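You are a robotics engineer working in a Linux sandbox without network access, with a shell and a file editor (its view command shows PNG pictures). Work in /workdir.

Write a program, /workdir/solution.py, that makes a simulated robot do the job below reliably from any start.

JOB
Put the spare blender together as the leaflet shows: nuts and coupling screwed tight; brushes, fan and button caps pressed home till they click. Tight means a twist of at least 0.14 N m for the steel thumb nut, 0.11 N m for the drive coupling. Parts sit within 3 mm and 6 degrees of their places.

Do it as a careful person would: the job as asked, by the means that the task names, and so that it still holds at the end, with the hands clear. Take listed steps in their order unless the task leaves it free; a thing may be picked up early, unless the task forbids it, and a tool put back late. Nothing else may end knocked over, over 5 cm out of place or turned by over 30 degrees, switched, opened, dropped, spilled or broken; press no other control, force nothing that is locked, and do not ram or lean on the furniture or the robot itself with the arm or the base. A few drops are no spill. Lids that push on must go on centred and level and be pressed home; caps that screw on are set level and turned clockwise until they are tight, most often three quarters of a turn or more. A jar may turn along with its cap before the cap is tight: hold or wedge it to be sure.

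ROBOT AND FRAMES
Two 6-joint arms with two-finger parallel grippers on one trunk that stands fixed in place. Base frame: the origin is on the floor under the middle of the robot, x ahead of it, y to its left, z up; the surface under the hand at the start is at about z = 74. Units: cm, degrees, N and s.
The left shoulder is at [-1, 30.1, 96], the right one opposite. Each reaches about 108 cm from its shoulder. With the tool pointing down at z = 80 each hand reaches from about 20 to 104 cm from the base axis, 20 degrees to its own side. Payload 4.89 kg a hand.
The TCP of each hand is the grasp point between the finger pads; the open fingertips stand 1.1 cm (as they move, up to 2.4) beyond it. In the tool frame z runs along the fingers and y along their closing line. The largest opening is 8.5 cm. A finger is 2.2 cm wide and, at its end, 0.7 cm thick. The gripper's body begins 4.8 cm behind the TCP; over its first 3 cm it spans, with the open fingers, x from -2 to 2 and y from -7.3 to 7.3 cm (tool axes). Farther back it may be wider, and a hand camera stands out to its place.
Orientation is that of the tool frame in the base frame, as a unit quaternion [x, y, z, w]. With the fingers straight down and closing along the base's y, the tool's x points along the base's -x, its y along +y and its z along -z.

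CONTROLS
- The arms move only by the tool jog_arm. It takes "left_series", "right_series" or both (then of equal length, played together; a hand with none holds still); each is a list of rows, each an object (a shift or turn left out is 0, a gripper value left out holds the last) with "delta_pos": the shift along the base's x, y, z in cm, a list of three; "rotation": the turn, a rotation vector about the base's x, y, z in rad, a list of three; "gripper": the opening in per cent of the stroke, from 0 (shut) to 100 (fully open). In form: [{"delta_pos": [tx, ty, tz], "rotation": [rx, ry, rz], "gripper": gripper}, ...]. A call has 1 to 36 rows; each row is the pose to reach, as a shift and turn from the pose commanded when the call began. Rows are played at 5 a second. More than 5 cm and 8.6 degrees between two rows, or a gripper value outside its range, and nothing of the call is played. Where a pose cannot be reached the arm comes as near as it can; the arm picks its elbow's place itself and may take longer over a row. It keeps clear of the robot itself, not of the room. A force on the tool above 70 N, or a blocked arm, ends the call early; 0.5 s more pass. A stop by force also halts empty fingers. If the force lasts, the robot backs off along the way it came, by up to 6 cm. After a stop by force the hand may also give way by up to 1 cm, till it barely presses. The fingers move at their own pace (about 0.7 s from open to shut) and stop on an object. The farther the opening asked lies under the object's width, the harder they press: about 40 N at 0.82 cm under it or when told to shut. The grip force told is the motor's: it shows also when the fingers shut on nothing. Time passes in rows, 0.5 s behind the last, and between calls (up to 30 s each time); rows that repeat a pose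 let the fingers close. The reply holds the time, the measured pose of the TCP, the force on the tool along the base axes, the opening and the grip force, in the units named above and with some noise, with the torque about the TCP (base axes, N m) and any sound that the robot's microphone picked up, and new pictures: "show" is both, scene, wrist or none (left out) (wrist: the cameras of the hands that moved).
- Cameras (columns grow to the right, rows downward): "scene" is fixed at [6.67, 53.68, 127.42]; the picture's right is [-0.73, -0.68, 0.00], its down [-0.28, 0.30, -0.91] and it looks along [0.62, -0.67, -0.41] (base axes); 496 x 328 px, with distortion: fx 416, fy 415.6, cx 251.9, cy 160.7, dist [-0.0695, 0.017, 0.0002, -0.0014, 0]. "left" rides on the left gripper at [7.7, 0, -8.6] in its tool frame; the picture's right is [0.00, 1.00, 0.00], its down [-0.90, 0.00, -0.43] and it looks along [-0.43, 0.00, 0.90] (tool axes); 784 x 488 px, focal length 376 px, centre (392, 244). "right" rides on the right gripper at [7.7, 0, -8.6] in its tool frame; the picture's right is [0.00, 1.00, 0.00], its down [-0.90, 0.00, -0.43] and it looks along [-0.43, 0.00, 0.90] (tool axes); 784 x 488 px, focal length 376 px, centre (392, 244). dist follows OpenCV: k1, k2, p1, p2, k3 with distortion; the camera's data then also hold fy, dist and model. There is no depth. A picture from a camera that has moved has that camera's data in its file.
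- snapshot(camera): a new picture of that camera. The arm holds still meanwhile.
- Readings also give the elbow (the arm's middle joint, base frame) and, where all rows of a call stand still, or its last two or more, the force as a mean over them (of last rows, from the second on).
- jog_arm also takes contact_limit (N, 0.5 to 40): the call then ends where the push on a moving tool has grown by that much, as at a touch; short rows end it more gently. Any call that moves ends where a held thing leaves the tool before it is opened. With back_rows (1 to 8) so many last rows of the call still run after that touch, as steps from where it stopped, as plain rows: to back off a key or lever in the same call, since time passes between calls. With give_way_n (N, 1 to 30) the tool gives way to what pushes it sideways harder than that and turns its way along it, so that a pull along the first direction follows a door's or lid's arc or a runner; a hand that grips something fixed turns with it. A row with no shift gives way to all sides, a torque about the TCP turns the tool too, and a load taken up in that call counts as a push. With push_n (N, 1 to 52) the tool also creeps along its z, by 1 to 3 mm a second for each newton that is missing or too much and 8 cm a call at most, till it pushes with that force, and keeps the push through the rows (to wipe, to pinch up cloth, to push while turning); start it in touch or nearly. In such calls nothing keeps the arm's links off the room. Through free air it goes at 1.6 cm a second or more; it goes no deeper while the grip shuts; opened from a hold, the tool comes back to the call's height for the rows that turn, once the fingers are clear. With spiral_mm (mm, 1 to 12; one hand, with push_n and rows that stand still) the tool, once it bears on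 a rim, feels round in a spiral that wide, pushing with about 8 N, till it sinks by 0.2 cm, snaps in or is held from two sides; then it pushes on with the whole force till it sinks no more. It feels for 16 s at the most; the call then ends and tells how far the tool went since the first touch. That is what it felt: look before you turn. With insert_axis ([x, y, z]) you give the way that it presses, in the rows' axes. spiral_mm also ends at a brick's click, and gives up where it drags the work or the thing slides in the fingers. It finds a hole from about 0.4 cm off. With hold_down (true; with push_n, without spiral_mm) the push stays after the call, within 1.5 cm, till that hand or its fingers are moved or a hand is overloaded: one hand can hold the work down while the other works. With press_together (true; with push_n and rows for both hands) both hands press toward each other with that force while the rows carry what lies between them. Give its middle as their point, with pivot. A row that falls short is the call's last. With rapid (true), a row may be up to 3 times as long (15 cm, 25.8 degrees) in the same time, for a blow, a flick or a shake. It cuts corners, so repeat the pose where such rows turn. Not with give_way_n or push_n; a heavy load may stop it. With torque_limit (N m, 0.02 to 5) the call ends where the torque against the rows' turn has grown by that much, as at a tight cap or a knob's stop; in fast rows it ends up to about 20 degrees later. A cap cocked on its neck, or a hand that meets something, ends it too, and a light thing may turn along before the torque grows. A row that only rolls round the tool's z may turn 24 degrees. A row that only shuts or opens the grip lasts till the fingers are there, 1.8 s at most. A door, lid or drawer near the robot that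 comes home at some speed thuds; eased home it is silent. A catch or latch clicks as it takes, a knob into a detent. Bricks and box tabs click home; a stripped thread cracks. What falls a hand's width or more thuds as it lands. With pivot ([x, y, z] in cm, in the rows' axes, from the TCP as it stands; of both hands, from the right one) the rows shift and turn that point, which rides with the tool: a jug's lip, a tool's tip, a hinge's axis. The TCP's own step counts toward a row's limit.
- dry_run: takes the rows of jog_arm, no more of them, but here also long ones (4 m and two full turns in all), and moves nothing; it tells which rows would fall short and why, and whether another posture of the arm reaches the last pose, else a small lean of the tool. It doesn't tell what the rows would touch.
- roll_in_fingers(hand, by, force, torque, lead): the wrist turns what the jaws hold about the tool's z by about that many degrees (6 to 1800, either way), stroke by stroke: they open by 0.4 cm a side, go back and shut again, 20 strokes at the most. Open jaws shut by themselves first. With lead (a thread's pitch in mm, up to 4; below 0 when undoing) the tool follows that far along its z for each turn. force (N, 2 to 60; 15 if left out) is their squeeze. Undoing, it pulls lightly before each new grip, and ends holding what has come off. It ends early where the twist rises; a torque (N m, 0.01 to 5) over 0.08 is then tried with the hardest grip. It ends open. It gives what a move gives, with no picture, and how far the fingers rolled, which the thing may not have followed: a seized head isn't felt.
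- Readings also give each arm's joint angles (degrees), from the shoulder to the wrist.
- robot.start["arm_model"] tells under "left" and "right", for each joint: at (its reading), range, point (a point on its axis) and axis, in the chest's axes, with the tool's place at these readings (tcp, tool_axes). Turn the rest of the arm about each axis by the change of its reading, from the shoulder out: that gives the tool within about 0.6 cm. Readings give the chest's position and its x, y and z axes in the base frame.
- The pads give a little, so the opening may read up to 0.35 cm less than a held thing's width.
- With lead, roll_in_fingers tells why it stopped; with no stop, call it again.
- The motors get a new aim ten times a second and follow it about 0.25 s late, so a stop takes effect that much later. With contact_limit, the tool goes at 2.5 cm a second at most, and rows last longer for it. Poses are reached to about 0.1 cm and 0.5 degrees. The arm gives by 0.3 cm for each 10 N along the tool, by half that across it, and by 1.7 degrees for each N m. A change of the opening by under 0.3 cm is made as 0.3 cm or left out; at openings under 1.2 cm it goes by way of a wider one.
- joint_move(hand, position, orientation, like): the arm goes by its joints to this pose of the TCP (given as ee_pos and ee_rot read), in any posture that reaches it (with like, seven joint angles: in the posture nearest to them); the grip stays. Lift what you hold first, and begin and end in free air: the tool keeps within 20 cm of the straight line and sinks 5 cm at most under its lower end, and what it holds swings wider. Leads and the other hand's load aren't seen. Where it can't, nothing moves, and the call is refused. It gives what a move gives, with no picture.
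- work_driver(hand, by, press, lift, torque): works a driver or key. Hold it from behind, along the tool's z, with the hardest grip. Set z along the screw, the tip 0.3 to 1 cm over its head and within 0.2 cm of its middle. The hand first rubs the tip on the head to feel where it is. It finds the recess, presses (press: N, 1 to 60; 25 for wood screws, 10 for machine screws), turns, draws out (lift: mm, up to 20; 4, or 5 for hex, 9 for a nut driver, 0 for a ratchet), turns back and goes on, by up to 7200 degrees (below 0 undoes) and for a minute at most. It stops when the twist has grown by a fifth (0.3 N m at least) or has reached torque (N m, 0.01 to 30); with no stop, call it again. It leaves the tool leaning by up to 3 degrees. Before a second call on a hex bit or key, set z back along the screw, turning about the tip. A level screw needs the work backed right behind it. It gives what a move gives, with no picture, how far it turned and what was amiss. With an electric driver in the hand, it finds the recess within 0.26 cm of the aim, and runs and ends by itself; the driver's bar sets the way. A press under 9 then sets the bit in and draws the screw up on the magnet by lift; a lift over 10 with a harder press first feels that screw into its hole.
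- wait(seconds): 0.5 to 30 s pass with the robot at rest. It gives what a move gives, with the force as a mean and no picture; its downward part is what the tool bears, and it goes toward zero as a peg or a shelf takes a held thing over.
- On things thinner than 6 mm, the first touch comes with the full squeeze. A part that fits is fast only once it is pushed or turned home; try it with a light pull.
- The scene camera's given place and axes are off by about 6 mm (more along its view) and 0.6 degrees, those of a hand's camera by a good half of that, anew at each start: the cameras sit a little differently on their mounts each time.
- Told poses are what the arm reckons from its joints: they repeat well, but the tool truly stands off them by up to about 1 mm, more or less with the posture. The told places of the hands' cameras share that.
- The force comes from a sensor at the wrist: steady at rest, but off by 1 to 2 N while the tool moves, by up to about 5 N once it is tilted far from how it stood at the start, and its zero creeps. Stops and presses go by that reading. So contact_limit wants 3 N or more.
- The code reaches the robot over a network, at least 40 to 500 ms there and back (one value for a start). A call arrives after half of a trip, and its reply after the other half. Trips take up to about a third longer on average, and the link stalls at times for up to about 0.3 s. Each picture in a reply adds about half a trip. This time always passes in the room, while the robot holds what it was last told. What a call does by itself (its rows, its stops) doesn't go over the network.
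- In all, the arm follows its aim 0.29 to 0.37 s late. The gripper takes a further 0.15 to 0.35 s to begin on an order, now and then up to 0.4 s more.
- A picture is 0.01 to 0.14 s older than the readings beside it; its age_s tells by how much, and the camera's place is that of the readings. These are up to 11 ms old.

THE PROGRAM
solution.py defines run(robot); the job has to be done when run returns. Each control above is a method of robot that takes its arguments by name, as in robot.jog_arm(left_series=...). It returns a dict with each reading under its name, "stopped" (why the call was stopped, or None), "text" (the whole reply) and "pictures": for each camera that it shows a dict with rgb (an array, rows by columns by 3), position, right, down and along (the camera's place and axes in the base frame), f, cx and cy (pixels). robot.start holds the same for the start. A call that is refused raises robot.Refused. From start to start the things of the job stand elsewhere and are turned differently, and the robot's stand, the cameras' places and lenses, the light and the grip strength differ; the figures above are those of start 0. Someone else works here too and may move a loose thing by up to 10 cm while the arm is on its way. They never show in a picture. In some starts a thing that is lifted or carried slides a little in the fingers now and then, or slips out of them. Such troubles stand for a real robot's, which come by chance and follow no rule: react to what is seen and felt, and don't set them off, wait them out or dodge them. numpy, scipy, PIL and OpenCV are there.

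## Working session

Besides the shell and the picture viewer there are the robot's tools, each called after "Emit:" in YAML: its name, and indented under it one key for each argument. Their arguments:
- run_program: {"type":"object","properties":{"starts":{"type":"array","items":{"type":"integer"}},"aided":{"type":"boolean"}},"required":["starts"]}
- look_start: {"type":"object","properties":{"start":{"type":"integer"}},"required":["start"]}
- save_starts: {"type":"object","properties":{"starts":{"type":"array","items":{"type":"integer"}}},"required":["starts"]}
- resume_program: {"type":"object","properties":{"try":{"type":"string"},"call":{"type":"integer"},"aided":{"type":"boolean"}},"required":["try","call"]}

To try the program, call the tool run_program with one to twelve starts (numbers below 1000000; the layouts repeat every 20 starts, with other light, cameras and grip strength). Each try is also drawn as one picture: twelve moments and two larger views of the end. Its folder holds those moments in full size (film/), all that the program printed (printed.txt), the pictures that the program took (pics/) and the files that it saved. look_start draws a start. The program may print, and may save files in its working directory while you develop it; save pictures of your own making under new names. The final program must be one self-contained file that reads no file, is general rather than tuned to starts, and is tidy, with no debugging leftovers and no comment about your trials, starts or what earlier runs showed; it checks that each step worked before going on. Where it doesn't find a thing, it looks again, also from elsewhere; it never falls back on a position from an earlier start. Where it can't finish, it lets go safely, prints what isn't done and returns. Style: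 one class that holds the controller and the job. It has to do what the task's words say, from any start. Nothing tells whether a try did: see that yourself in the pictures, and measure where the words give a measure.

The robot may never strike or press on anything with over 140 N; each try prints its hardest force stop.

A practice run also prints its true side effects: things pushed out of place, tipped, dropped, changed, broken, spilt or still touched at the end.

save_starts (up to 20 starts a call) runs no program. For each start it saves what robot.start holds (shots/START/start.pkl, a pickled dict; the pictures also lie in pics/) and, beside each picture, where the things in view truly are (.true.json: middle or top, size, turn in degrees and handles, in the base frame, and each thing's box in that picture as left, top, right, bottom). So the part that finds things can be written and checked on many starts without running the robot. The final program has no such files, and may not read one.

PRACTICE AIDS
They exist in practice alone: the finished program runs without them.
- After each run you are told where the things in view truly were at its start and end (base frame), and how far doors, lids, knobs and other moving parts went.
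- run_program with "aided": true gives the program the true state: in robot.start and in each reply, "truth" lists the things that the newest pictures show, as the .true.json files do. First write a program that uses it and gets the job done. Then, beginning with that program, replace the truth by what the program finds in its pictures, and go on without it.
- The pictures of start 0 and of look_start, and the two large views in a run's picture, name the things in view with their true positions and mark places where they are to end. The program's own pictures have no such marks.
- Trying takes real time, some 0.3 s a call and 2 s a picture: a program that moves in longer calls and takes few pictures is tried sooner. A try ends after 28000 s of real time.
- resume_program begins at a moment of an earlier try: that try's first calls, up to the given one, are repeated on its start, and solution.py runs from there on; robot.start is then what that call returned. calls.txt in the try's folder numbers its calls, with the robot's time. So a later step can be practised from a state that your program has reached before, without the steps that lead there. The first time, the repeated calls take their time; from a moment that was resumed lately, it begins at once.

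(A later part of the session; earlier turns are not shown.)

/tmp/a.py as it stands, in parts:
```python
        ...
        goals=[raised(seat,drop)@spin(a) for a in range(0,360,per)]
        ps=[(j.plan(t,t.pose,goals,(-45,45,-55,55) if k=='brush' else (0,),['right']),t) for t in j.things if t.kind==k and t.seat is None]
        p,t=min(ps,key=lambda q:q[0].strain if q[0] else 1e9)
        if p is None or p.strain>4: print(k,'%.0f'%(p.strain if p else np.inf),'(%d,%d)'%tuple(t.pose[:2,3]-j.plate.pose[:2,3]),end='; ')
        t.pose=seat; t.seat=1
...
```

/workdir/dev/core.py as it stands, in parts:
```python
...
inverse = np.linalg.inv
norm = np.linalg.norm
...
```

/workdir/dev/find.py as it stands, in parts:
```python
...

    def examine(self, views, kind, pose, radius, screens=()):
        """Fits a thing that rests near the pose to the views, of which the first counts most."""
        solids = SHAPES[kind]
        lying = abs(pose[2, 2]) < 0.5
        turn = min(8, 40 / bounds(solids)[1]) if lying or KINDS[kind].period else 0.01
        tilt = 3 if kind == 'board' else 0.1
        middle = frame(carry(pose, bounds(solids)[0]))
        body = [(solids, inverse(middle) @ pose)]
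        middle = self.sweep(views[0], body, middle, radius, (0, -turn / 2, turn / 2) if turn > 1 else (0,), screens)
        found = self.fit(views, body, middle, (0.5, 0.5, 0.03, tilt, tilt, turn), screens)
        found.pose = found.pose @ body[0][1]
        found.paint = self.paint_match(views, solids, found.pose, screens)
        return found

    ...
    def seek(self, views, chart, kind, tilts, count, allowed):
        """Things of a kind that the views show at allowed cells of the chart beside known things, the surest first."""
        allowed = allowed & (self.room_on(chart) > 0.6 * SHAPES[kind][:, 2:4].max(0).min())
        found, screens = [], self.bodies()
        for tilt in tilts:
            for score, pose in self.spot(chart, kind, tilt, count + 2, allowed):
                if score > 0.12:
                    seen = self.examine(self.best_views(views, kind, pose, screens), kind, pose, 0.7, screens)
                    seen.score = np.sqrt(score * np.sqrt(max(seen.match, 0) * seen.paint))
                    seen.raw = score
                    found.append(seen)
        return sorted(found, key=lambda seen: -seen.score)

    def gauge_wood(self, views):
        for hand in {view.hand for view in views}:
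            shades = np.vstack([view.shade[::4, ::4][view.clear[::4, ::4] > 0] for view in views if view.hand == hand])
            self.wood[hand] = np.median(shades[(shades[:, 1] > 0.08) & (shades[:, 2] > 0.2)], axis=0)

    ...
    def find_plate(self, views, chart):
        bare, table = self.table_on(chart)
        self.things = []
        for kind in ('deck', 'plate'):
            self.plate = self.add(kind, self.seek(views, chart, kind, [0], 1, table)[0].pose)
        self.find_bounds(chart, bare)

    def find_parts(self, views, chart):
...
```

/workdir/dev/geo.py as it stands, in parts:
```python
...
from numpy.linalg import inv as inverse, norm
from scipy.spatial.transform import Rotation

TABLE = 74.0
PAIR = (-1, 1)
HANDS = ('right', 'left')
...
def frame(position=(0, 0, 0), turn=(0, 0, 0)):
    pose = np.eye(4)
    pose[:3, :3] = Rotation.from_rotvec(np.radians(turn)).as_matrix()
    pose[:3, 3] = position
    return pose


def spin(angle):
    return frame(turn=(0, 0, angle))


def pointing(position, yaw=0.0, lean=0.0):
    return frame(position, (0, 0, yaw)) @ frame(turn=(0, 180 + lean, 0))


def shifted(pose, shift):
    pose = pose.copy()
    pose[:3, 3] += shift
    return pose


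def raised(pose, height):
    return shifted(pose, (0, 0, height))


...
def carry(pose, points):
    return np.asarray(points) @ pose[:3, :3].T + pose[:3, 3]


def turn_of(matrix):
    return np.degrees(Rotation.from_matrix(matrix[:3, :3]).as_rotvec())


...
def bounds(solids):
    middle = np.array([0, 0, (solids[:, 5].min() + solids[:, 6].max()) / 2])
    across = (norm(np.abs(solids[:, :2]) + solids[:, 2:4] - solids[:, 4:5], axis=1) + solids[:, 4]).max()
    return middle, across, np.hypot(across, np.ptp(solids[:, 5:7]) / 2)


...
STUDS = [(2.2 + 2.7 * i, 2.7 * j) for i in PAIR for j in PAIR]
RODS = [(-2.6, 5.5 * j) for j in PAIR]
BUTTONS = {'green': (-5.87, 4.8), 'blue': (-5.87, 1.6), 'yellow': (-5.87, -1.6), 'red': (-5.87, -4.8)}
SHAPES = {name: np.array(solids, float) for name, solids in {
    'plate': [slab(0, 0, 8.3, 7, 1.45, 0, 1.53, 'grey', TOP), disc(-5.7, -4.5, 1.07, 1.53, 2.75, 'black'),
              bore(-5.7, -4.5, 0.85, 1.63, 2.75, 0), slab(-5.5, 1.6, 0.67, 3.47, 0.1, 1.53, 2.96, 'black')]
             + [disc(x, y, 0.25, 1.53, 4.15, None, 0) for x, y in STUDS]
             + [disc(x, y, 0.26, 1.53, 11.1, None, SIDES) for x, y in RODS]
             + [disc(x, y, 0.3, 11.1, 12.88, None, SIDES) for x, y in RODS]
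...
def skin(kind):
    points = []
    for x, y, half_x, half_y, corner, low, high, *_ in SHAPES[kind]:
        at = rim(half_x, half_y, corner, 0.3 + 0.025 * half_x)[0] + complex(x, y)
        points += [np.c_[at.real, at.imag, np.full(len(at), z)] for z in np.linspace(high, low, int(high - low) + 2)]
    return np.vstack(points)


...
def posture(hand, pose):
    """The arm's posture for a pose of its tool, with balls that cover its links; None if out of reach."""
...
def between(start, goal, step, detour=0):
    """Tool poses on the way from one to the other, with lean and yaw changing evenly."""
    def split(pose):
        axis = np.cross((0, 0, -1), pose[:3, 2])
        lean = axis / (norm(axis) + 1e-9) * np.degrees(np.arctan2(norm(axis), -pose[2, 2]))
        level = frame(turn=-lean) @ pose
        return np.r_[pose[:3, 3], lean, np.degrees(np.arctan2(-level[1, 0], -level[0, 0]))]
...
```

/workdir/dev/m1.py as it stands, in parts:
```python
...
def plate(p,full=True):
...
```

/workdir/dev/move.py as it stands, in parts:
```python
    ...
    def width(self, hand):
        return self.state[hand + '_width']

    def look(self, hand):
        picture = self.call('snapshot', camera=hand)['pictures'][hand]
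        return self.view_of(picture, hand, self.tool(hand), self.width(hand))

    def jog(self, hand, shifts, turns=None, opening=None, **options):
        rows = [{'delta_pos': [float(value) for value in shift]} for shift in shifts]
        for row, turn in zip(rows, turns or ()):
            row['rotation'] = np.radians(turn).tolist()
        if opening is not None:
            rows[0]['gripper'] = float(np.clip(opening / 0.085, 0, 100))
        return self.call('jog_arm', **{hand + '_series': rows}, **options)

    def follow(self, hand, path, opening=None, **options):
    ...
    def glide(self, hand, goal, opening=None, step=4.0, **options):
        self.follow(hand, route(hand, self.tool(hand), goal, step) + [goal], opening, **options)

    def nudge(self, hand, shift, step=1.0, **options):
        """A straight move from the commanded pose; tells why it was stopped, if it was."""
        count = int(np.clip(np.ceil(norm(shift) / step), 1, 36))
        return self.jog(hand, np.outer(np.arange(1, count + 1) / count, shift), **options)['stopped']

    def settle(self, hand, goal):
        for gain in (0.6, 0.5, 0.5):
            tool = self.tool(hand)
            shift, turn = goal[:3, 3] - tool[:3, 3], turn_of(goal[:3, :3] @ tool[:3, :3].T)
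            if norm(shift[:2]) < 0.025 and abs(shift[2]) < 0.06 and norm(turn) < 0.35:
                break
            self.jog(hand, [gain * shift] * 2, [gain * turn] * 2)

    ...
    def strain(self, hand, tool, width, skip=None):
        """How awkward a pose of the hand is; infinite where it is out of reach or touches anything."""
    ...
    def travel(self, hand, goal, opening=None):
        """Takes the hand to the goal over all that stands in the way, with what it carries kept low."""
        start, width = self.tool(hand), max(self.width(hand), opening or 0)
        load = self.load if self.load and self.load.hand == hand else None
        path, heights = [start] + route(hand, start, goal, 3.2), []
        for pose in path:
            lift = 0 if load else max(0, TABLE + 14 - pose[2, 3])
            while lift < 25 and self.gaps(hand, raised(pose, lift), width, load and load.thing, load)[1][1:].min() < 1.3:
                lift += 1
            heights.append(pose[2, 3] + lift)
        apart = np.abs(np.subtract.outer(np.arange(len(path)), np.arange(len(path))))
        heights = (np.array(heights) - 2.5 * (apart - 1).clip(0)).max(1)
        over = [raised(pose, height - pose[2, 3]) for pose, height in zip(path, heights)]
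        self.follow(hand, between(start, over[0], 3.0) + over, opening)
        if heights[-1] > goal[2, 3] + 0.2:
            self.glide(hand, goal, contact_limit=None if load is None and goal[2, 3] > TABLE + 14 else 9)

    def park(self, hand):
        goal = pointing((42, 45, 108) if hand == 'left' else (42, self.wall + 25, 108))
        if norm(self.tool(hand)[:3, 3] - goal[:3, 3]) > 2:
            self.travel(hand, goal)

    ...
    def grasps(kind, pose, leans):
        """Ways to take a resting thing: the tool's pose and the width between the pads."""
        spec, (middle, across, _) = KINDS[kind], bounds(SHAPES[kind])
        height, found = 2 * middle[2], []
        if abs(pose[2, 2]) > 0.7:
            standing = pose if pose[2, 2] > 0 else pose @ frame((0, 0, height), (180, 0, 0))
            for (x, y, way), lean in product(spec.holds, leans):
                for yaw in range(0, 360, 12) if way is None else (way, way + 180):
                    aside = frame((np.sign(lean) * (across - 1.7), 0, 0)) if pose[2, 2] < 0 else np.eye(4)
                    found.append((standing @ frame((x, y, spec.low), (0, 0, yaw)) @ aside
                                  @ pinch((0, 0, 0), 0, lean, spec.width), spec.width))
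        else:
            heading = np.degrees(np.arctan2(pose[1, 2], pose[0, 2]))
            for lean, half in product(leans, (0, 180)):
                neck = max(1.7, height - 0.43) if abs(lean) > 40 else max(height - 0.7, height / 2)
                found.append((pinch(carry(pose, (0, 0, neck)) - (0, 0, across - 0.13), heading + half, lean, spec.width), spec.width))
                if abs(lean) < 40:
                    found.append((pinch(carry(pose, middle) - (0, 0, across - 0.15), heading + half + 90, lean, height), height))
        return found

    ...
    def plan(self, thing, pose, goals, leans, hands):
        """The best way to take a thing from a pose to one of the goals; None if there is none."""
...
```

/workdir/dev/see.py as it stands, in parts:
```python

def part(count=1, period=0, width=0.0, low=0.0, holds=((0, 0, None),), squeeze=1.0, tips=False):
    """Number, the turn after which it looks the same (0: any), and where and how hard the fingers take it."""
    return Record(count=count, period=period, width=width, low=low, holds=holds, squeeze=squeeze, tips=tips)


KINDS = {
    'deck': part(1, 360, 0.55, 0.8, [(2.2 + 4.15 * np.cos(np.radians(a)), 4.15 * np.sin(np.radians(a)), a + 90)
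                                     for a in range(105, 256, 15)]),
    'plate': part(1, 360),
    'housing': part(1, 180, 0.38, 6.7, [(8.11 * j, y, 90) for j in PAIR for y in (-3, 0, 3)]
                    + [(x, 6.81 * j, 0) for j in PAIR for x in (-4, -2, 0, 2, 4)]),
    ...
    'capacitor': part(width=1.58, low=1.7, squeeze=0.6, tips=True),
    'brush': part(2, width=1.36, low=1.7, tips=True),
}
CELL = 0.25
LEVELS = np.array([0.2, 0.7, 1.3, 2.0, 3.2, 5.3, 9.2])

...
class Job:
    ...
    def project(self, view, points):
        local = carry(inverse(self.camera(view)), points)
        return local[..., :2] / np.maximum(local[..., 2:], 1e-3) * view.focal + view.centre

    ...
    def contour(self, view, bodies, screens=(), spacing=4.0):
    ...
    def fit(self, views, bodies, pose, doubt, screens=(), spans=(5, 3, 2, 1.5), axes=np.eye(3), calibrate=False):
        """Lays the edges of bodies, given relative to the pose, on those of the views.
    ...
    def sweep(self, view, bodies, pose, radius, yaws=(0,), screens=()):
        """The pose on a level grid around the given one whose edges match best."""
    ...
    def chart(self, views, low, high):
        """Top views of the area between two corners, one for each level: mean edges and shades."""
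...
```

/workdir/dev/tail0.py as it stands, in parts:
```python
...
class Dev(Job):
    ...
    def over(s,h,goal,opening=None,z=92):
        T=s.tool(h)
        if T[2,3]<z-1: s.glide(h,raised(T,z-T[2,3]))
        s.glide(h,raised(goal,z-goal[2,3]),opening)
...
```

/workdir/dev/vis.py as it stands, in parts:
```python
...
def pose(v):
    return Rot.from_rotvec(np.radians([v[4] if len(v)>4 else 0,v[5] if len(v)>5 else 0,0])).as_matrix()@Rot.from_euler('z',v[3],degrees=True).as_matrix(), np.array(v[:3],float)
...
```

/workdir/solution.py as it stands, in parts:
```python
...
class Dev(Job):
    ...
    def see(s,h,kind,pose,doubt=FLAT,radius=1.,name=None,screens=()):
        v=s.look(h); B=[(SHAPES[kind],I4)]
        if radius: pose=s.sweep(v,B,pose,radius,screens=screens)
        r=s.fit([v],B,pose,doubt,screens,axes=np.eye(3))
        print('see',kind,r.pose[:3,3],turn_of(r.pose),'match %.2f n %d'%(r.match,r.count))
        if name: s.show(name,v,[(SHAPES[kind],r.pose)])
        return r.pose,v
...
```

View /workdir/view/a.png

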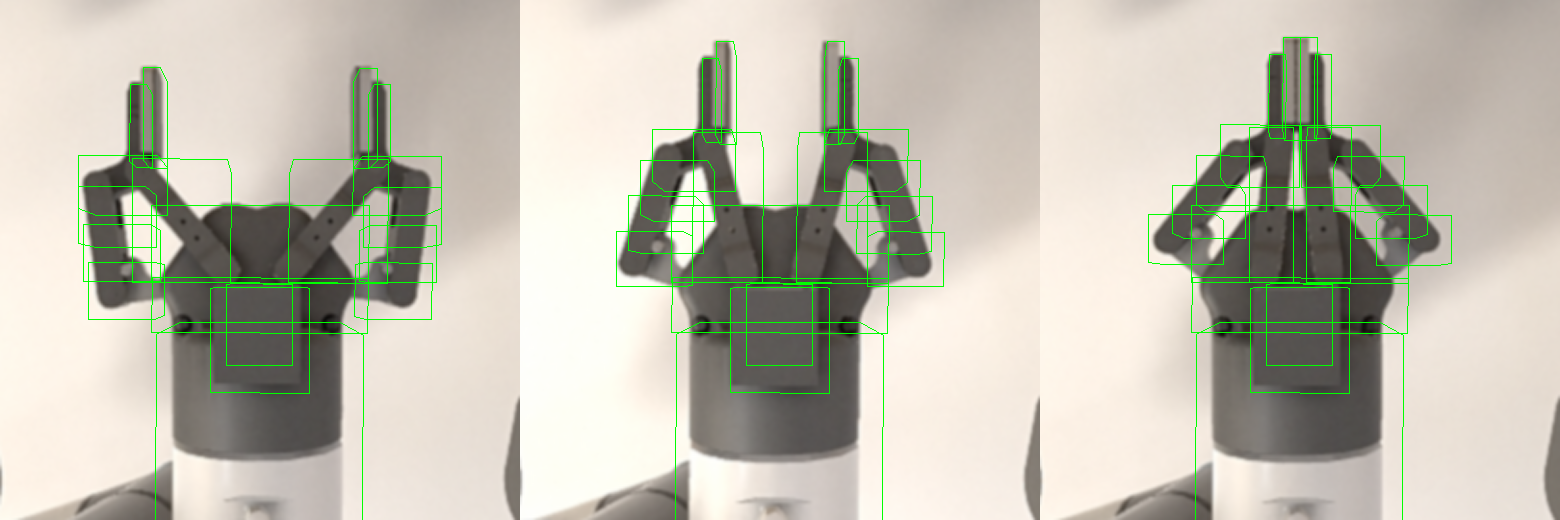

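```bash
cd /workdir && python3 - <<'E'
s=open('dev/move.py').read()
s=s.replace("""        if heights[-1] > goal[2, 3] + 0.2:
            self.glide(hand, goal, contact_limit=None if load is None and goal[2, 3] > TABLE + 14 else 9)
""","""        self.glide(hand, goal, step=2.5)
""")
s=s.replace("""        self.follow(hand, between(start, over[0], 3.0) + over, opening)
        self.glide(hand, goal, step=2.5)
""","""        self.follow(hand, between(start, over[0], 3.0) + over + between(over[-1], goal, 2.5) + [goal], opening)
""")
s+='''
    def resting_places(self, thing):
        """Sets of poses in which a thing can be set down within easy reach, the nearest first."""
        if thing.kind == 'brush':
            block = next(other for other in self.things if other.kind == 'block')
            holes = [block.pose @ frame((0, 2.4 * j, 0.43)) for j in PAIR]
            yield from ([hole @ spin(yaw) for yaw in range(0, 360, 15)] for hole in holes if self.room_at(hole[None, :2, 3], thing, block) > 1)
            return
        across = bounds(SHAPES[thing.kind])[1]
        spots = np.array(list(product(np.arange(max(self.front + across + 2, 37), self.leaflet - across - 3),
                                      np.arange(self.wall + 20, self.border - across - 3))))
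        room = self.room_at(spots, thing) - across
        merit = np.minimum(room, 6) - 0.05 * norm(spots - thing.pose[:2, 3], axis=1) - 0.05 * np.abs(spots[:, 1] - self.middle)
        for _ in range(4):
            spot = spots[merit.argmax()]
            if room[merit.argmax()] > 1.5:
                yield [frame((*spot, TABLE), (0, 0, yaw)) for yaw in range(0, 360, 15)]
            merit[norm(spots - spot, axis=1) < 8] = -np.inf

    def room_at(self, spots, *without):
        points = np.vstack([carry(thing.pose, skin(thing.kind))[:, :2] for thing in self.things
                            if not thing.lost and not any(thing is other for other in without)])
        return cKDTree(points).query(spots)[0]

    def next_move(self, thing, goals):
        """The move that takes a thing to one of the goals, or else to a place from which it can go on."""
        leans = (-55, -45, 45, 55) if thing.kind == 'brush' and thing.pose[2, 2] < 0.7 else (0,)
        best = self.plan(thing, thing.pose, goals, leans, ['right'])
        if best and best.strain < 6:
            return best
        for places in self.resting_places(thing):
            for hand in HANDS:
                first = self.plan(thing, thing.pose, places, (0, -15, 15, -30, 30, -45, 45), [hand])
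                then = first and self.plan(thing, first.goal, goals, (0,), ['right'])
                if then:
                    first.strain += then.strain + 4
                    if not best or first.strain < best.strain:
                        best = first
                    break
            if best and best.strain < 14:
                break
        return best
'''
open('dev/move.py','w').write(s)
s=open('dev/geo.py').read()
s=s.replace("from scipy.spatial.transform import Rotation","from scipy.spatial import cKDTree\nfrom scipy.spatial.transform import Rotation")
open('dev/geo.py','w').write(s)
s=open('/tmp/a.py').read()
s=s.replace("""j.plan(t,t.pose,goals,(-45,45,-55,55) if k=='brush' else (0,),['right'])""","j.next_move(t,goals)")
s=s.replace("""print(k,'%.0f'%(p.strain if p else np.inf),""","""print(k,'%.0f'%(p.strain if p else np.inf),'' if not p or p.goals is goals else 'via%s%d'%(p.hand[0],np.degrees(np.arccos(min(1,-(t.pose@inverse(p.hold))[2,2])))),""")
s=s.replace("p.strain>4","p.strain>5")
open('/tmp/a.py','w').write(s)
E
(python3 /tmp/a.py 0 1 2 3 4 5 6 7 8 9 > /tmp/o1 2>&1 &  python3 /tmp/a.py 10 11 12 13 14 15 16 17 18 19 > /tmp/o2 2>&1; wait); cat /tmp/o1 /tmp/o2
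```

```text
S 0 mount 8  (-14,3); mount 8  (-21,27); brush 7  (-20,2); brush 8  (-18,9); deck 8 viar29 (15,-32); nut 10 viar15 (9,10); nut 10 viar29 (0,-29); green 13 viar14 (-2,-12); red 7  (-19,-14); blue 11 viar14 (-7,10); yellow 12 viar30 (-10,-33); t20
S 1 mount 8  (-9,19); mount 8  (-15,15); brush 7  (-16,18); brush inf  (0,-15); capacitor 8 viar14 (-1,9); nut 10 viar15 (3,-10); nut 12 viar44 (-8,-34); seal 6 viar15 (-13,6); coupling 11 viar29 (-13,-35); green 12 viar30 (-14,-28); red 15 viar45 (4,-36); blue 12 viar30 (-4,-27); yellow 6  (-16,-15); t24
S 2 mount 8  (-9,13); mount 8  (-3,28); brush 7  (-7,19); brush inf  (-8,30); deck 7 viar29 (14,-27); nut 6  (-14,-25); green 13 viar30 (-16,-34); red 7  (-14,-14); blue 10 viar14 (-12,7); yellow 7  (-13,-21); t16
S 3 mount 8  (-21,24); mount 8  (-15,0); brush inf  (-3,24); brush inf  (12,19); deck 9 viar30 (14,-30); nut 10 viar15 (-6,-24); green 6  (-15,6); red 9  (-5,14); blue 12 viar15 (-4,-12); yellow 14 viar45 (0,-36); t24
S 4 mount 8  (-21,14); mount 8  (-1,35); brush 8  (0,-11); brush inf  (-13,0); deck 7 viar30 (18,-29); green 9  (4,-24); red 7  (-4,-20); blue 10 viar14 (-21,-22); yellow 7  (-8,-12); t16
S 5 mount 8  (-14,5); mount 8  (-11,10); brush 7  (0,27); brush inf  (-2,-14); deck 7 viar30 (12,-30); nut 10 viar30 (-5,-36); coupling 10 viar14 (4,-10); green 6  (-16,-7); red 13 viar30 (-13,-36); blue 6  (-17,-23); yellow 7  (-5,-22); t20
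S 6 mount 8  (-17,3); mount 8  (-22,25); brush 10  (-6,13); brush inf  (8,14); deck 8 viar30 (12,-29); nut 6  (14,-5); coupling 11 viar29 (-1,-31); green 6  (-16,-7); red 14 viar30 (0,-37); blue 11 viar15 (-1,-12); yellow 6  (-11,13); t19
S 7 mount 8  (-19,24); mount 8  (5,15); brush 7  (-4,20); brush inf  (11,11); deck 7 viar30 (12,-31); nut 5  (-4,-22); coupling 12 viar44 (-5,-36); green 7  (-9,-21); red 12 viar15 (-19,-27); blue 6  (9,-17); yellow 6  (4,-16); t16
S 8 mount 8  (-16,15); mount 8  (-11,8); brush 11  (-6,8); brush inf  (-13,-7); deck 7 viar30 (13,-28); nut 8 viar15 (-10,-25); nut 11 viar30 (0,-33); green 12 viar14 (10,-10); red 7  (18,-10); blue 10 viar15 (-14,2); yellow 6  (-11,-14); t20
S 9 mount 8  (-21,27); mount 8  (-15,29); brush 8  (9,17); brush inf  (10,12); deck 7 viar30 (14,-30); nut 8 viar15 (-10,-11); seal 9 viar14 (11,4); coupling 9 viar15 (-5,-11); green 7  (-3,-18); red 12 viar30 (-17,-35); blue 6  (16,-5); yellow 12 viar15 (-2,-28); t20
S 10 mount 8  (-10,11); mount 8  (-13,27); brush 7  (-12,-1); brush inf  (15,8); deck 8 viar30 (19,-30); nut 9 viar14 (-22,-27); nut 10 viar14 (2,-25); green 11 viar15 (-13,-4); red 13 viar30 (-3,-27); blue 13 viar30 (0,-32); yellow 6  (-24,-9); t22
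S 11 mount 8  (-17,20); mount 8  (-15,27); brush 7  (-20,12); brush 11  (-6,9); deck 7 viar30 (13,-29); nut 5  (-14,4); coupling 9 viar14 (-12,-6); green 11 viar14 (-20,-16); red 14 viar30 (-4,-35); blue 11 viar15 (0,-26); yellow 6  (-6,-15); t15
S 12 mount 8  (-15,1); mount 8  (-8,37); brush 7  (-4,29); brush 8  (0,33); deck 7 viar29 (13,-29); nut 12 viar29 (-1,-34); coupling 9 viar14 (-7,-12); green 7  (-16,-16); red 13 viar14 (0,-12); blue 6  (5,-18); yellow 14 viar30 (-2,-29); t23
S 13 mount 8  (-20,9); mount 8  (7,16); brush 9  (-15,11); brush inf  (11,19); deck 7 viar29 (9,-27); nut 9 viar15 (-7,-11); nut 12 viar29 (-8,-33); green 6  (-26,-5); red 6  (-17,0); blue 10 viar14 (-6,11); yellow 6  (0,-15); t20
S 14 mount 8  (-19,8); mount 8  (-24,0); brush 7  (-12,22); brush 8  (-4,13); deck 7 viar29 (11,-31); nut 9 viar15 (12,4); nut 10 viar29 (-3,-28); green 12 viar15 (-8,-26); red 7  (14,-16); blue 11 viar30 (-29,-15); yellow 10 viar15 (-21,-12); t25
S 15 mount 8  (-12,3); mount 8  (-16,31); brush 7  (-20,25); brush inf  (0,-15); deck 8 viar29 (12,-31); coupling 6  (14,-5); green 8  (-5,-22); red 12 viar15 (-17,-27); blue 6  (6,14); yellow 6  (-18,1); t16
S 16 mount 8  (-13,4); mount 8  (-8,17); brush inf  (16,17); brush inf  (-19,2); fan 8 viar14 (0,-24); deck 8 viar30 (19,-33); nut 9 viar14 (0,-10); coupling 10 viar29 (-13,-32); green 12 viar30 (-4,-30); red 13 viar15 (-6,-24); blue 6  (-2,-15); yellow 6  (18,-9); t20
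S 17 mount 8  (-6,15); mount 8  (5,11); brush 8  (-4,19); brush inf  (17,7); housing 12 viar45 (24,33); deck 9 viar30 (10,-29); nut 11 viar30 (-3,-26); coupling 10 viar29 (-8,-28); green 8  (-9,-23); red 7  (-4,-15); blue 11 viar15 (-20,-27); yellow 7  (-22,-23); t19
S 18 mount 8  (-18,18); mount 8  (-16,2); brush 7  (-26,8); brush inf  (19,19); deck 8 viar30 (18,-32); nut 10 viar30 (-8,-29); green 12 viar15 (-7,-10); red 7  (-6,-16); blue 12 viar30 (-15,-33); yellow 12 viar15 (4,-24); t20
S 19 mount 8  (-14,22); mount 8  (-10,15); brush 10  (-13,0); brush inf  (-3,31); deck 7 viar30 (12,-29); nut 8 viar15 (-9,-11); seal 7 viar29 (-7,9); coupling 10 viar29 (-8,-26); green 11 viar14 (-25,-19); red 7  (0,-16); blue 5  (-15,6); yellow 6  (-19,1); t19
```

```bash
cd /workdir && python3 - <<'E'
s=open('dev/move.py').read()
s=s.replace("frame((0, 2.4 * j, 0.43))","frame((0, 2.4 * j, 1.25))")
open('dev/move.py','w').write(s)
s=open('dev/see.py').read()
s=s.replace("CELL = 0.25\n",'''

def step(kind, host, at, entry, short=0.0, push=0.0, twist=0.0):
    """A part's seat on its host, its way from the first touch to there, and how it is made fast."""
    return Record(kind=kind, host=host, seat=frame(at), entry=entry, short=short, push=push, twist=twist)


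STEPS = [
    *(step('mount', 'plate', (x, y, 1.53), 2.62, short=0.8) for x, y in STUDS),
    step('motor', 'plate', (2.2, 0, 2.91), 1.25),
    *(step('brush', 'motor', (0, 3.35 * j, 2.28), 1.4, push=40) for j in PAIR),
    step('fan', 'motor', (0, 0, 5.6), 4.65, push=40),
    step('capacitor', 'plate', (-5.7, -4.5, 1.63), 1.12),
    step('board', 'plate', (-5.5, 1.6, 1.63), 1.33),
    step('housing', 'plate', (0, 0, 1.53), 11.7),
    step('deck', 'plate', (0, 0, 10.73), 2.45),
    *(step('nut', 'deck', (x, y, 0.55), 1.72, twist=0.14) for x, y in RODS),
    step('seal', 'deck', (2.2, 0, 0.55), 1.9),
    step('coupling', 'deck', (2.2, 0, 1.45), 1.0, twist=0.11),
    *(step(colour, 'deck', (x, y, 0.6), 0.7, push=40) for colour, (x, y) in BUTTONS.items()),
]
CELL = 0.25
''')
s=s.replace("""    def examine(self""","""    def examine(self""")
open('dev/see.py','w').write(s)
s=open('dev/find.py').read()
s=s.replace("def examine(self, views, kind, pose, radius, screens=()):","def examine(self, views, kind, pose, radius, screens=(), depth=0.03):")
s=s.replace("(0.5, 0.5, 0.03, tilt, tilt, turn)","(0.5, 0.5, depth, tilt, tilt, turn)")
s=s.replace("                    seen.raw = score\n","")
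open('dev/find.py','w').write(s)
E
cat > dev/job.py <<'E'

    # ---- the survey ----

    def scan(self, hand, stops):
        views = []
        for x, y, lean in stops:
            pose = pointing((x, y, 101), 0, lean)
            arm = posture(hand, pose)
            if arm and arm.bend > 12:
                self.glide(hand, pose, 8.5)
                views.append(self.look(hand))
        return views

    def scan_right(self):
        return self.scan('right', [(x, -35, 0) for x in (43, 57, 71, 82)] + [(80, y, -20) for y in (-35, -12)]
                         + [(x, -12, 0) for x in (82, 71, 57, 43)])

    def scan_left(self):
        views = self.scan('left', [(x, 12, 0) for x in (43, 57, 71, 82)] + [(80, 12, -20)])
        self.glide('left', pointing((42, 45, 108)))
        return views

    def calibrate(self):
        """Measures on the plate how the right hand's camera sits on its mount."""
        body, views = [(SHAPES['plate'], np.eye(4))], []
        for yaw, lean in ((-80, 0), (0, -20), (0, 15), (80, 0), (80, -20)):
            pose = pointing(self.plate.pose[:3, 3] + (0, 0, 1.5), yaw, lean) @ frame((0, 0, -19))
            if np.isfinite(self.strain('right', pose, 8.5)):
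                self.glide('right', pose)
                views.append(self.look('right'))
        pose = self.sweep(views[0], body, self.plate.pose, 1.5)
        found = self.fit(views, body, pose, (1, 1, 0.5, 0.05, 0.05, 5), spans=(12, 8, 6, 4, 3, 2, 1.5), calibrate=True)
        self.log('calib', found.pose[:3, 3], turn_of(found.pose), found.change, found.match, len(views))
        self.plate.pose = found.pose

    def survey(self):
        self.glide('right', pointing((50, -35, 104)))
        left = self.scan_left()
        views = left + self.scan_right()
        self.gauge_wood(views)
        self.find_plate(views, self.chart(views, *AREA))
        self.plate.seat = True
        self.calibrate()
        body = [(SHAPES[thing.kind], inverse(self.plate.pose) @ thing.pose) for thing in [self.plate]]
        found = self.fit(left, body, self.plate.pose, [0.01] * 6, spans=(12, 8, 6, 4, 3, 2, 1.5), calibrate=True)
        self.log('left', found.change, found.match)
        self.find_parts(views, self.chart(views, *AREA))

    # ---- handling ----

    def side_view(self, hand, tool, point, width):
        """A second place near the tool's pose from which the hand's camera sees the point."""
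        for bearing in (180, 135, 225, 90, 270):
            way = spin(bearing)[:3, :3] @ np.cross(tool[:3, 1], (0, 0, -1))
            pose = shifted(tool, 6 * way + (0, 0, 3))
            arm, gaps = self.gaps(hand, pose, width, self.load and self.load.thing, self.load)
            if arm and arm.bend > 12 and gaps.min() > 1:
                return pose
        return raised(tool, 5)

    def take(self, plan):
        hand, thing, opening = plan.hand, plan.thing, plan.width + 1.4
        above = raised(thing.pose @ inverse(plan.hold), 5)
        self.travel(hand, self.side_view(hand, above, thing.pose[:3, 3], opening), opening)
        views = [self.look(hand)]
        self.travel(hand, above)
        views.insert(0, self.look(hand))
        seen = self.examine(views, thing.kind, thing.pose, 1.0, self.bodies(thing), 0.15)
        self.log('seen', thing.kind, seen.pose[:3, 3], seen.pose[:3, 3] - thing.pose[:3, 3], seen.change[3:], 'match', seen.match, 'paint', seen.paint, 'spread', 10 * seen.spread[:3])
        self.show('seen', views[0], [(SHAPES[thing.kind], seen.pose)])
        if seen.match < 0.3:
            thing.lost = True
            raise RuntimeError(f'the {thing.kind} is not where it was')
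        thing.pose = seen.pose
        tool = thing.pose @ inverse(plan.hold)
        self.glide(hand, raised(tool, 3), step=2.5)
        self.settle(hand, raised(tool, 3))
        if self.nudge(hand, (0, 0, -3), 0.5, contact_limit=8):
            raise RuntimeError(f'the fingers met something over the {thing.kind}')
        self.settle(hand, tool)
        self.rep(hand, 'at', tool)
        hold = inverse(self.tool(hand)) @ thing.pose
        self.grip(hand, max(plan.width - KINDS[thing.kind].squeeze, 0))
        self.rep(hand, 'grip', tool)
        hold[1, 3] = plan.hold[1, 3]
        self.load = Record(hand=hand, thing=thing, hold=hold, width=self.width(hand), first=None)
        self.nudge(hand, (0, 0, 2.5), 0.5)
        self.rep(hand, 'lifted', tool)
        self.load.first = self.in_hand(self.look(hand))

    def in_hand(self, view):
        load = self.load
        tool, solids = self.tool(load.hand), SHAPES[load.thing.kind]
        grip = tool @ frame((0, 0, 1.8))
        found = self.fit([view], [(solids, inverse(grip) @ tool @ load.hold)], grip, (0.15, 0.05, 0.3, 0.5, 3, 1), axes=tool[:3, :3])
        self.log('held', found.change, 'match', found.match, found.count)
        self.show('held', view, [(solids, found.pose @ inverse(grip) @ tool @ load.hold)])
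        return found

    def assembly(self):
        return [thing for thing in self.things if thing.seat]

    def locate(self, view, host):
        """Finds the host in a view, with all that is put together on the plate if it belongs there."""
        group = self.assembly() if host.seat else [host]
        screens = [(SHAPES[thing.kind], thing.pose) for thing in self.things
                   if not thing.lost and not any(thing is other for other in group + [self.load and self.load.thing])]
        if self.load:
            screens.append((SHAPES[self.load.thing.kind], self.tool(self.load.hand) @ self.load.hold))
        bodies = [(SHAPES[thing.kind], inverse(host.pose) @ thing.pose) for thing in group]
        found = self.fit([view], bodies, self.sweep(view, bodies, host.pose, 0.6, screens=screens), (0.5, 0.5, 0.15, 0.1, 0.1, 3), screens)
        self.log('group', found.pose[:3, 3] - host.pose[:3, 3], turn_of(found.pose), 'match', found.match, found.count)
        for thing, (_, offset) in zip(group, bodies):
            thing.pose = found.pose @ offset
        screens += [(SHAPES[thing.kind], thing.pose) for thing in group if thing is not host]
        found = self.fit([view], [(SHAPES[host.kind], np.eye(4))], host.pose, (0.1, 0.1, 0.05, 0.3, 0.3, 1), screens, (3, 2, 1.5))
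        self.log('host', host.kind, found.change, 'match', found.match, found.count, 'spread', 10 * found.spread[:3])
        host.pose = found.pose
        self.show('host', view, [(SHAPES[thing.kind], thing.pose) for thing in group])

    def release(self, rise=3.0):
        load = self.load
        load.thing.pose = self.tool(load.hand) @ load.hold
        self.load = None
        self.grip(load.hand, max(load.width + 0.9, 1.4))
        self.rep(load.hand, 'open')
        self.nudge(load.hand, (0, 0, rise), 1.0)

    def lower(self, goal, entry):
        """Sinks the held thing along its guide to the goal; tells how far above it the thing stays."""
        hand = self.load.hand
        tool = goal @ inverse(self.load.hold)
        self.glide(hand, raised(tool, entry + 0.4), step=1.5)
        self.settle(hand, raised(tool, entry + 0.4))
        self.rep(hand, 'above', tool)
        self.nudge(hand, (0, 0, -entry - 0.6), 0.2, contact_limit=6)
        self.rep(hand, 'down', tool)
        return self.tool(hand)[2, 3] - tool[2, 3]

    def hover(self, plan, host, entry):
        hand = plan.hand
        offset = inverse(host.pose) @ plan.goal
        self.travel(hand, raised(plan.goal @ inverse(self.load.hold), entry + 3))
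        view = self.look(hand)
        self.in_hand(view)
        self.locate(view, host)
        return host.pose @ offset

    def find(self, kind):
        return next(thing for thing in self.things if thing.kind == kind)

    def set_down(self, plan):
        hand, thing = plan.hand, plan.thing
        if thing.kind == 'brush':
            goal = self.hover(plan, self.find('block'), 0.6)
            if self.lower(goal, 0.6) > 0.3:
                self.jog(hand, np.zeros((3, 3)), push_n=8, spiral_mm=4, insert_axis=[0, 0, -1])
                self.rep(hand, 'spiral', goal @ inverse(self.load.hold))
            self.release()
            thing.pose = raised(goal, -0.82)
        else:
            self.travel(hand, raised(plan.goal @ inverse(self.load.hold), 1.5))
            self.lower(plan.goal, 0.3)
            self.release()
            thing.pose = plan.goal

    def fetch(self, step):
        """Takes a part for the step in the right hand, by way of a resting place if need be."""
        seat = raised(self.find(step.host).pose @ step.seat, step.short)
        goals = [seat @ spin(yaw) for yaw in range(0, 360, KINDS[step.kind].period or 12)]
        while True:
            plans = [self.next_move(thing, goals) for thing in self.things if thing.kind == step.kind and not thing.seat and not thing.lost]
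            plan = min(filter(None, plans), key=lambda plan: plan.strain)
            self.log('plan', step.kind, plan.hand, plan.strain, 'direct' if plan.goals is goals else 'relay', plan.goal[:3, 3],
                     'tool z', (plan.thing.pose @ inverse(plan.hold))[:3, 2], 'x', (plan.goal @ inverse(plan.hold))[:3, 0])
            if plan.hand == 'left':
                self.park('right')
            self.take(plan)
            if plan.goals is goals:
                return plan
            self.set_down(plan)
            if plan.hand == 'left':
                self.park('left')
E
python3 - <<'E'
s=open('/workdir/dev/see.py').read()
s=s.replace("CELL = 0.25\n","AREA = (28, -75), (112, 40)\nCELL = 0.25\n")
open('/workdir/dev/see.py','w').write(s)
s=open('/workdir/dev/move.py').read()
s=s.replace("""        leans = (-55, -45, 45, 55) if thing.kind == 'brush' and thing.pose[2, 2] < 0.7 else (0,)
        best = self.plan(thing, thing.pose, goals, leans, ['right'])
""","""        best = self.plan(thing, thing.pose, goals, (0,), ['right'])
""")
open('/workdir/dev/move.py','w').write(s)
E
echo "geo.py see.py find.py move.py job.py" > dev/ORDER
cat > dev/devtail.py <<'E'


import pickle, time, os, traceback
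np.set_printoptions(precision=2, suppress=True, linewidth=250)
class Dev(Job):
    n=0; k=0
    def call(s,name,**a):
        r=super().call(name,**a); s.n+=1
        extra=[l for l in r['text'].split('\n') if l and not l.startswith(('time:','left_','right_','chest','taken','stops so far','left joints','right joints'))]
        if extra or r['stopped']: print('   #%d'%s.n,name,' | '.join(extra)[:330].replace('the force on the tool changed by as much as was asked; the commanded pose now lies on the row\'s line, as far along as the tool got','touch'))
        return r
    def log(s,*a): print(*[('%.2f'%x if isinstance(x,(float,np.floating)) else x) for x in a])
    def note(s,kind,found): print('  ',kind,[('%.2f'%f.score,tuple(f.pose[:2,3].round(1).tolist())) for f in found[:KINDS[kind].count+1]])
    def show(s,name,view,bodies,zoom=2):
        im=cv2.resize(view.rgb[:,:,::-1].clip(0,255).astype('u1'),None,fx=zoom,fy=zoom,interpolation=cv2.INTER_CUBIC)
        if bodies:
            p,w=s.contour(view,bodies)
            for u in np.round((s.project(view,p)+.5)*zoom-.5).astype(int): cv2.circle(im,(int(u[0]),int(u[1])),1,(0,255,0),-1)
        cv2.imwrite('%03d_%s.jpg'%(s.n,name),im,[1,88])
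    def F(s,h='right'): return np.array(s.state[h+'_wrist_force'])
    def rep(s,h,tag,ref=None):
        p=s.tool(h)[:3,3]-(0 if ref is None else ref[:3,3])
        print('  ',tag,'#%d'%s.n,'p',p,'F',s.F(h),'T',s.state[h+'_torque'],'w',s.width(h),'g',s.state[h+'_grip_force'])
    def keep(s,**more):
        d={k:v for k,v in s.__dict__.items() if k not in('robot','state')}; d.update(more)
        pickle.dump(d,open('ck_%d.pkl'%s.n,'wb')); print('== checkpoint',s.n,'t',s.state['time'],'cpu %.0f'%time.process_time())
    def back(s,path):
        import glob
        s.__dict__.update(pickle.load(open(glob.glob('/workdir/runs/'+path)[0],'rb')))
E
cat > dev/mk.sh <<'E'
#!/bin/bash
# mk.sh experiment.py : builds solution.py from the dev files and an experiment
cd /workdir/dev; cat $(cat ORDER) devtail.py $1 > ../solution.py; python3 -m py_compile ../solution.py; rm -rf ../__pycache__
E
chmod +x dev/mk.sh
cat > dev/x1.py <<'E'
def do(j,step):
    h='right'
    print('#### step',j.k,step.kind)
    plan=j.fetch(step); host=j.find(step.host)
    goal=j.hover(plan,host,step.entry-step.short)
    tool=goal@inverse(j.load.hold)
    j.keep(goal=goal)
    left=j.lower(goal,step.entry-step.short)
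    if left>0.5:
        j.jog(h,np.zeros((3,3)),push_n=8,spiral_mm=4); j.rep(h,'spiral',tool)
    if step.push:
        j.jog(h,np.zeros((5,3)),push_n=step.push); j.rep(h,'push',tool)
    j.release(step.entry+2)
    plan.thing.pose=host.pose@step.seat; plan.thing.seat=True
    j.travel(h,raised(tool,step.entry+5)); v=j.look(h)
    r=j.fit([v],[(SHAPES[step.kind],np.eye(4))],plan.thing.pose,(.05,.05,.3,.5,.5,1),j.bodies(plan.thing))
    j.log('placed',r.change,r.match,r.count); j.show('placed',v,[(SHAPES[step.kind],plan.thing.pose)])
    j.k+=1; j.keep()
def run(robot):
    j=Dev(robot)
    j.survey(); j.keep()
    for step in STEPS[:8]: do(j,step)
E
dev/mk.sh x1.py; (python3 /tmp/a.py 1 2 3 4 5 > /tmp/o1 2>&1 &  python3 /tmp/a.py 16 17 18 19 > /tmp/o2 2>&1; wait); cat /tmp/o1 /tmp/o2 | grep -o "brush[^;]*;\|Error.*"
```

```text
brush inf  (0,-15);
brush inf  (-16,18);
brush inf  (-7,19);
brush inf  (-8,30);
brush inf  (-3,24);
brush inf  (12,19);
brush inf  (0,-11);
brush inf  (-13,0);
brush inf  (0,27);
brush inf  (-2,-14);
brush inf  (16,17);
brush inf  (-19,2);
brush inf  (17,7);
brush inf  (-4,19);
brush inf  (-26,8);
brush inf  (19,19);
brush inf  (-13,0);
brush inf  (-3,31);
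```

```bash
cd /workdir && python3 - <<'E'
s=open('dev/see.py').read()
s=s.replace("squeeze=1.0, tips=False):","squeeze=1.0, tips=False, offsets=(0,)):").replace("squeeze=squeeze, tips=tips)","squeeze=squeeze, tips=tips, offsets=offsets)")
s=s.replace("'brush': part(2, width=1.36, low=1.7, tips=True)","'brush': part(2, width=1.36, low=2.0, tips=True, offsets=(0, -0.45, 0.45))")
open('dev/see.py','w').write(s)
s=open('dev/move.py').read()
s=s.replace("""            for (x, y, way), lean in product(spec.holds, leans):""","""            for (x, y, way), lean, offset in product(spec.holds, leans, spec.offsets):""")
s=s.replace("""aside = frame((np.sign(lean) * (across - 1.7), 0, 0)) if pose[2, 2] < 0 else np.eye(4)""","""aside = frame((np.sign(lean) * (across - 1.7) if pose[2, 2] < 0 else offset, 0, 0))""")
open('dev/move.py','w').write(s)
E
dev/mk.sh x1.py; (python3 /tmp/a.py 1 2 3 4 5 > /tmp/o1 2>&1 &  python3 /tmp/a.py 16 17 18 19 > /tmp/o2 2>&1; wait); cat /tmp/o1 /tmp/o2 | grep -o "brush[^;]*;\|Error.*"
```

```text
brush 17 viar45 (-16,18);
brush 22 viar29 (0,-15);
brush 17 viar45 (-7,19);
brush 24 viar30 (-8,30);
brush 25 viar29 (-3,24);
brush inf  (12,19);
brush 19 viar44 (0,-11);
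brush inf  (-13,0);
brush 18 viar44 (0,27);
brush inf  (-2,-14);
brush 19 viar30 (16,17);
brush 19 viar29 (-19,2);
brush 18 viar45 (-4,19);
brush inf  (17,7);
brush 17 viar44 (-26,8);
brush inf  (19,19);
brush 20 viar29 (-3,31);
brush 20 viar29 (-13,0);
```

Emit:
run_program:
  starts: [2]

```text
start 2: the program crashed; ended at 384 s after 224 calls; force stops 0; side effects: none; picture: runs/010_start2/film.png
truly, at the start (base frame, cm): rubber mount middle [51.6, 9.9, 74.7], turned -118.0 degrees; rubber mount middle [50.0, -3.9, 74.7], turned 8.0 degrees; rubber mount middle [55.6, 12.0, 74.7], turned 82.0 degrees; rubber mount middle [77.1, -3.1, 74.7], turned -4.0 degrees; blender motor middle [53.8, -32.2, 79.1], turned 91.0 degrees; circuit board middle [73.4, -9.8, 77.0], turned -78.0 degrees; capacitor middle [67.2, -6.2, 75.6], turned 162.0 degrees; blender housing middle [71.2, 8.6, 78.6], turned 178.0 degrees; blender deck middle [73.3, -44.3, 75.1], turned 75.0 degrees; shaft seal middle [41.8, -1.5, 74.4], turned 65.0 degrees; carbon brush middle [50.8, 1.6, 74.7], turned 69.0 degrees; carbon brush middle [51.1, 15.6, 74.7], turned -107.0 degrees; cooling fan middle [76.0, -23.8, 74.7], turned -8.0 degrees; steel thumb nut middle [61.6, -31.9, 75.0], turned -147.0 degrees; steel thumb nut middle [44.7, -42.5, 75.0], turned -94.0 degrees; drive coupling middle [43.7, -21.5, 75.0], turned -64.0 degrees
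truly, at the end (base frame, cm): rubber mount middle [58.5, -19.7, 76.3], turned -23.0 degrees; rubber mount middle [58.5, -14.2, 76.3], turned 18.0 degrees; rubber mount middle [63.9, -14.2, 76.3], turned -68.0 degrees; blender motor middle [61.3, -17.0, 82.1], turned 90.0 degrees; capacitor middle [67.2, -6.2, 75.6], turned 162.0 degrees; blender housing middle [71.2, 8.6, 78.6], turned 178.0 degrees; blender deck middle [73.3, -44.3, 75.1], turned 75.0 degrees; shaft seal middle [41.8, -1.5, 74.4], turned 65.0 degrees; carbon brush middle [51.1, 14.7, 74.7], turned -161.0 degrees; cooling fan middle [76.0, -23.8, 74.7], turned -8.0 degrees; steel thumb nut middle [61.6, -31.9, 75.0], turned -147.0 degrees; steel thumb nut middle [44.7, -42.5, 75.0], turned -94.0 degrees; drive coupling middle [43.7, -21.5, 75.0], turned -64.0 degrees; green button cap middle [42.9, -51.2, 74.6], turned -55.0 degrees; blue button cap middle [46.4, -9.1, 74.6], turned -74.0 degrees; yellow button cap middle [45.3, -38.1, 74.6], turned -38.0 degrees
 went since the first touch: [0.16, -0.2, -0.3] | stopped in row 3 (right hand): it sank and bears again, or is held from two sides; the commanded pose is now the measured one
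   spiral #203 p [ 0.22 -0.24  0.38] F [ 1.4 -0.4 -1. ] T [-0.06, -0.09, -0.02] w 1.35 g 39.3
   #204 jog_arm heard: snap
   push #204 p [ 0.18 -0.16 -0.34] F [-7.7 -2.8 35.9] T [0.26, 0.21, 0.04] w 1.35 g 39.5
   open #205 p [ 61.24 -20.73  83.38] F [-0.5 -0.8 -0.8] T [0.11, -0.08, 0.0] w 2.24 g 0.0
placed [ 0.1  -0.06 -0.1   0.4   0.34 -0.01] 0.80 43
== checkpoint 208 t 355.7 cpu 35
#### step 6 brush
plan brush right 25.72 relay [58.57 -2.89 75.31] tool z [-0.24 -0.44 -0.87] x [ 0.48 -0.13  0.87]
seen brush [50.63 14.3  74.77] [0.38 0.33 0.09] [-0.    0.    7.65] match 0.71 paint 0.47 spread [0.11 0.16 0.29]
   at #220 p [-0.08  0.02 -0.02] F [-0.4 -0.4  0.8] T [0.07, -0.23, -0.01] w 2.77 g 0.0
   grip #221 p [-0.08  0.02 -0.02] F [-0.2 -0.2  0.7] T [0.05, -0.2, -0.02] w 1.39 g 38.6
   lifted #222 p [-0.09  0.04  2.51] F [ 0.6 -0.2  0.3] T [0.02, -0.1, -0.08] w 1.39 g 38.2
held [-0.07  0.01  0.09 -0.19  1.52 -1.14] match 0.71 28
   #224 jog_arm stopped in row 12 (right hand): the held thing left the tool; the commanded pose is now the measured one
Traceback (most recent call last):
  File "solution.py", line 1138, in run
    for step in STEPS[:8]: do(j,step)
                           ~~^^^^^^^^
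  File "solution.py", line 1120, in do
    plan=j.fetch(step); host=j.find(step.host)
  File "solution.py", line 1085, in fetch
    self.set_down(plan)
    ~~~~~~~~~~~~~^^^^^^
  File "solution.py", line 1059, in set_down
    goal = self.hover(plan, self.find('block'), 0.6)
  File "solution.py", line 1047, in hover
    self.travel(hand, raised(plan.goal @ inverse(self.load.hold), entry + 3))
    ~~~~~~~~~~~^^^^^^^^^^^^^^^^^^^^^^^^^^^^^^^^^^^^^^^^^^^^^^^^^^^^^^^^^^^^^^
  File "solution.py", line 806, in travel
    self.follow(hand, between(start, over[0], 3.0) + over + between(over[-1], goal, 2.5) + [goal], opening)
    ~~~~~~~~~~~^^^^^^^^^^^^^^^^^^^^^^^^^^^^^^^^^^^^^^^^^^^^^^^^^^^^^^^^^^^^^^^^^^^^^^^^^^^^^^^^^^^^^^^^^^^^
  File "solution.py", line 731, in follow
    raise RuntimeError(f'the {hand} hand was stopped on its way')
RuntimeError: the right hand was stopped on its way
```

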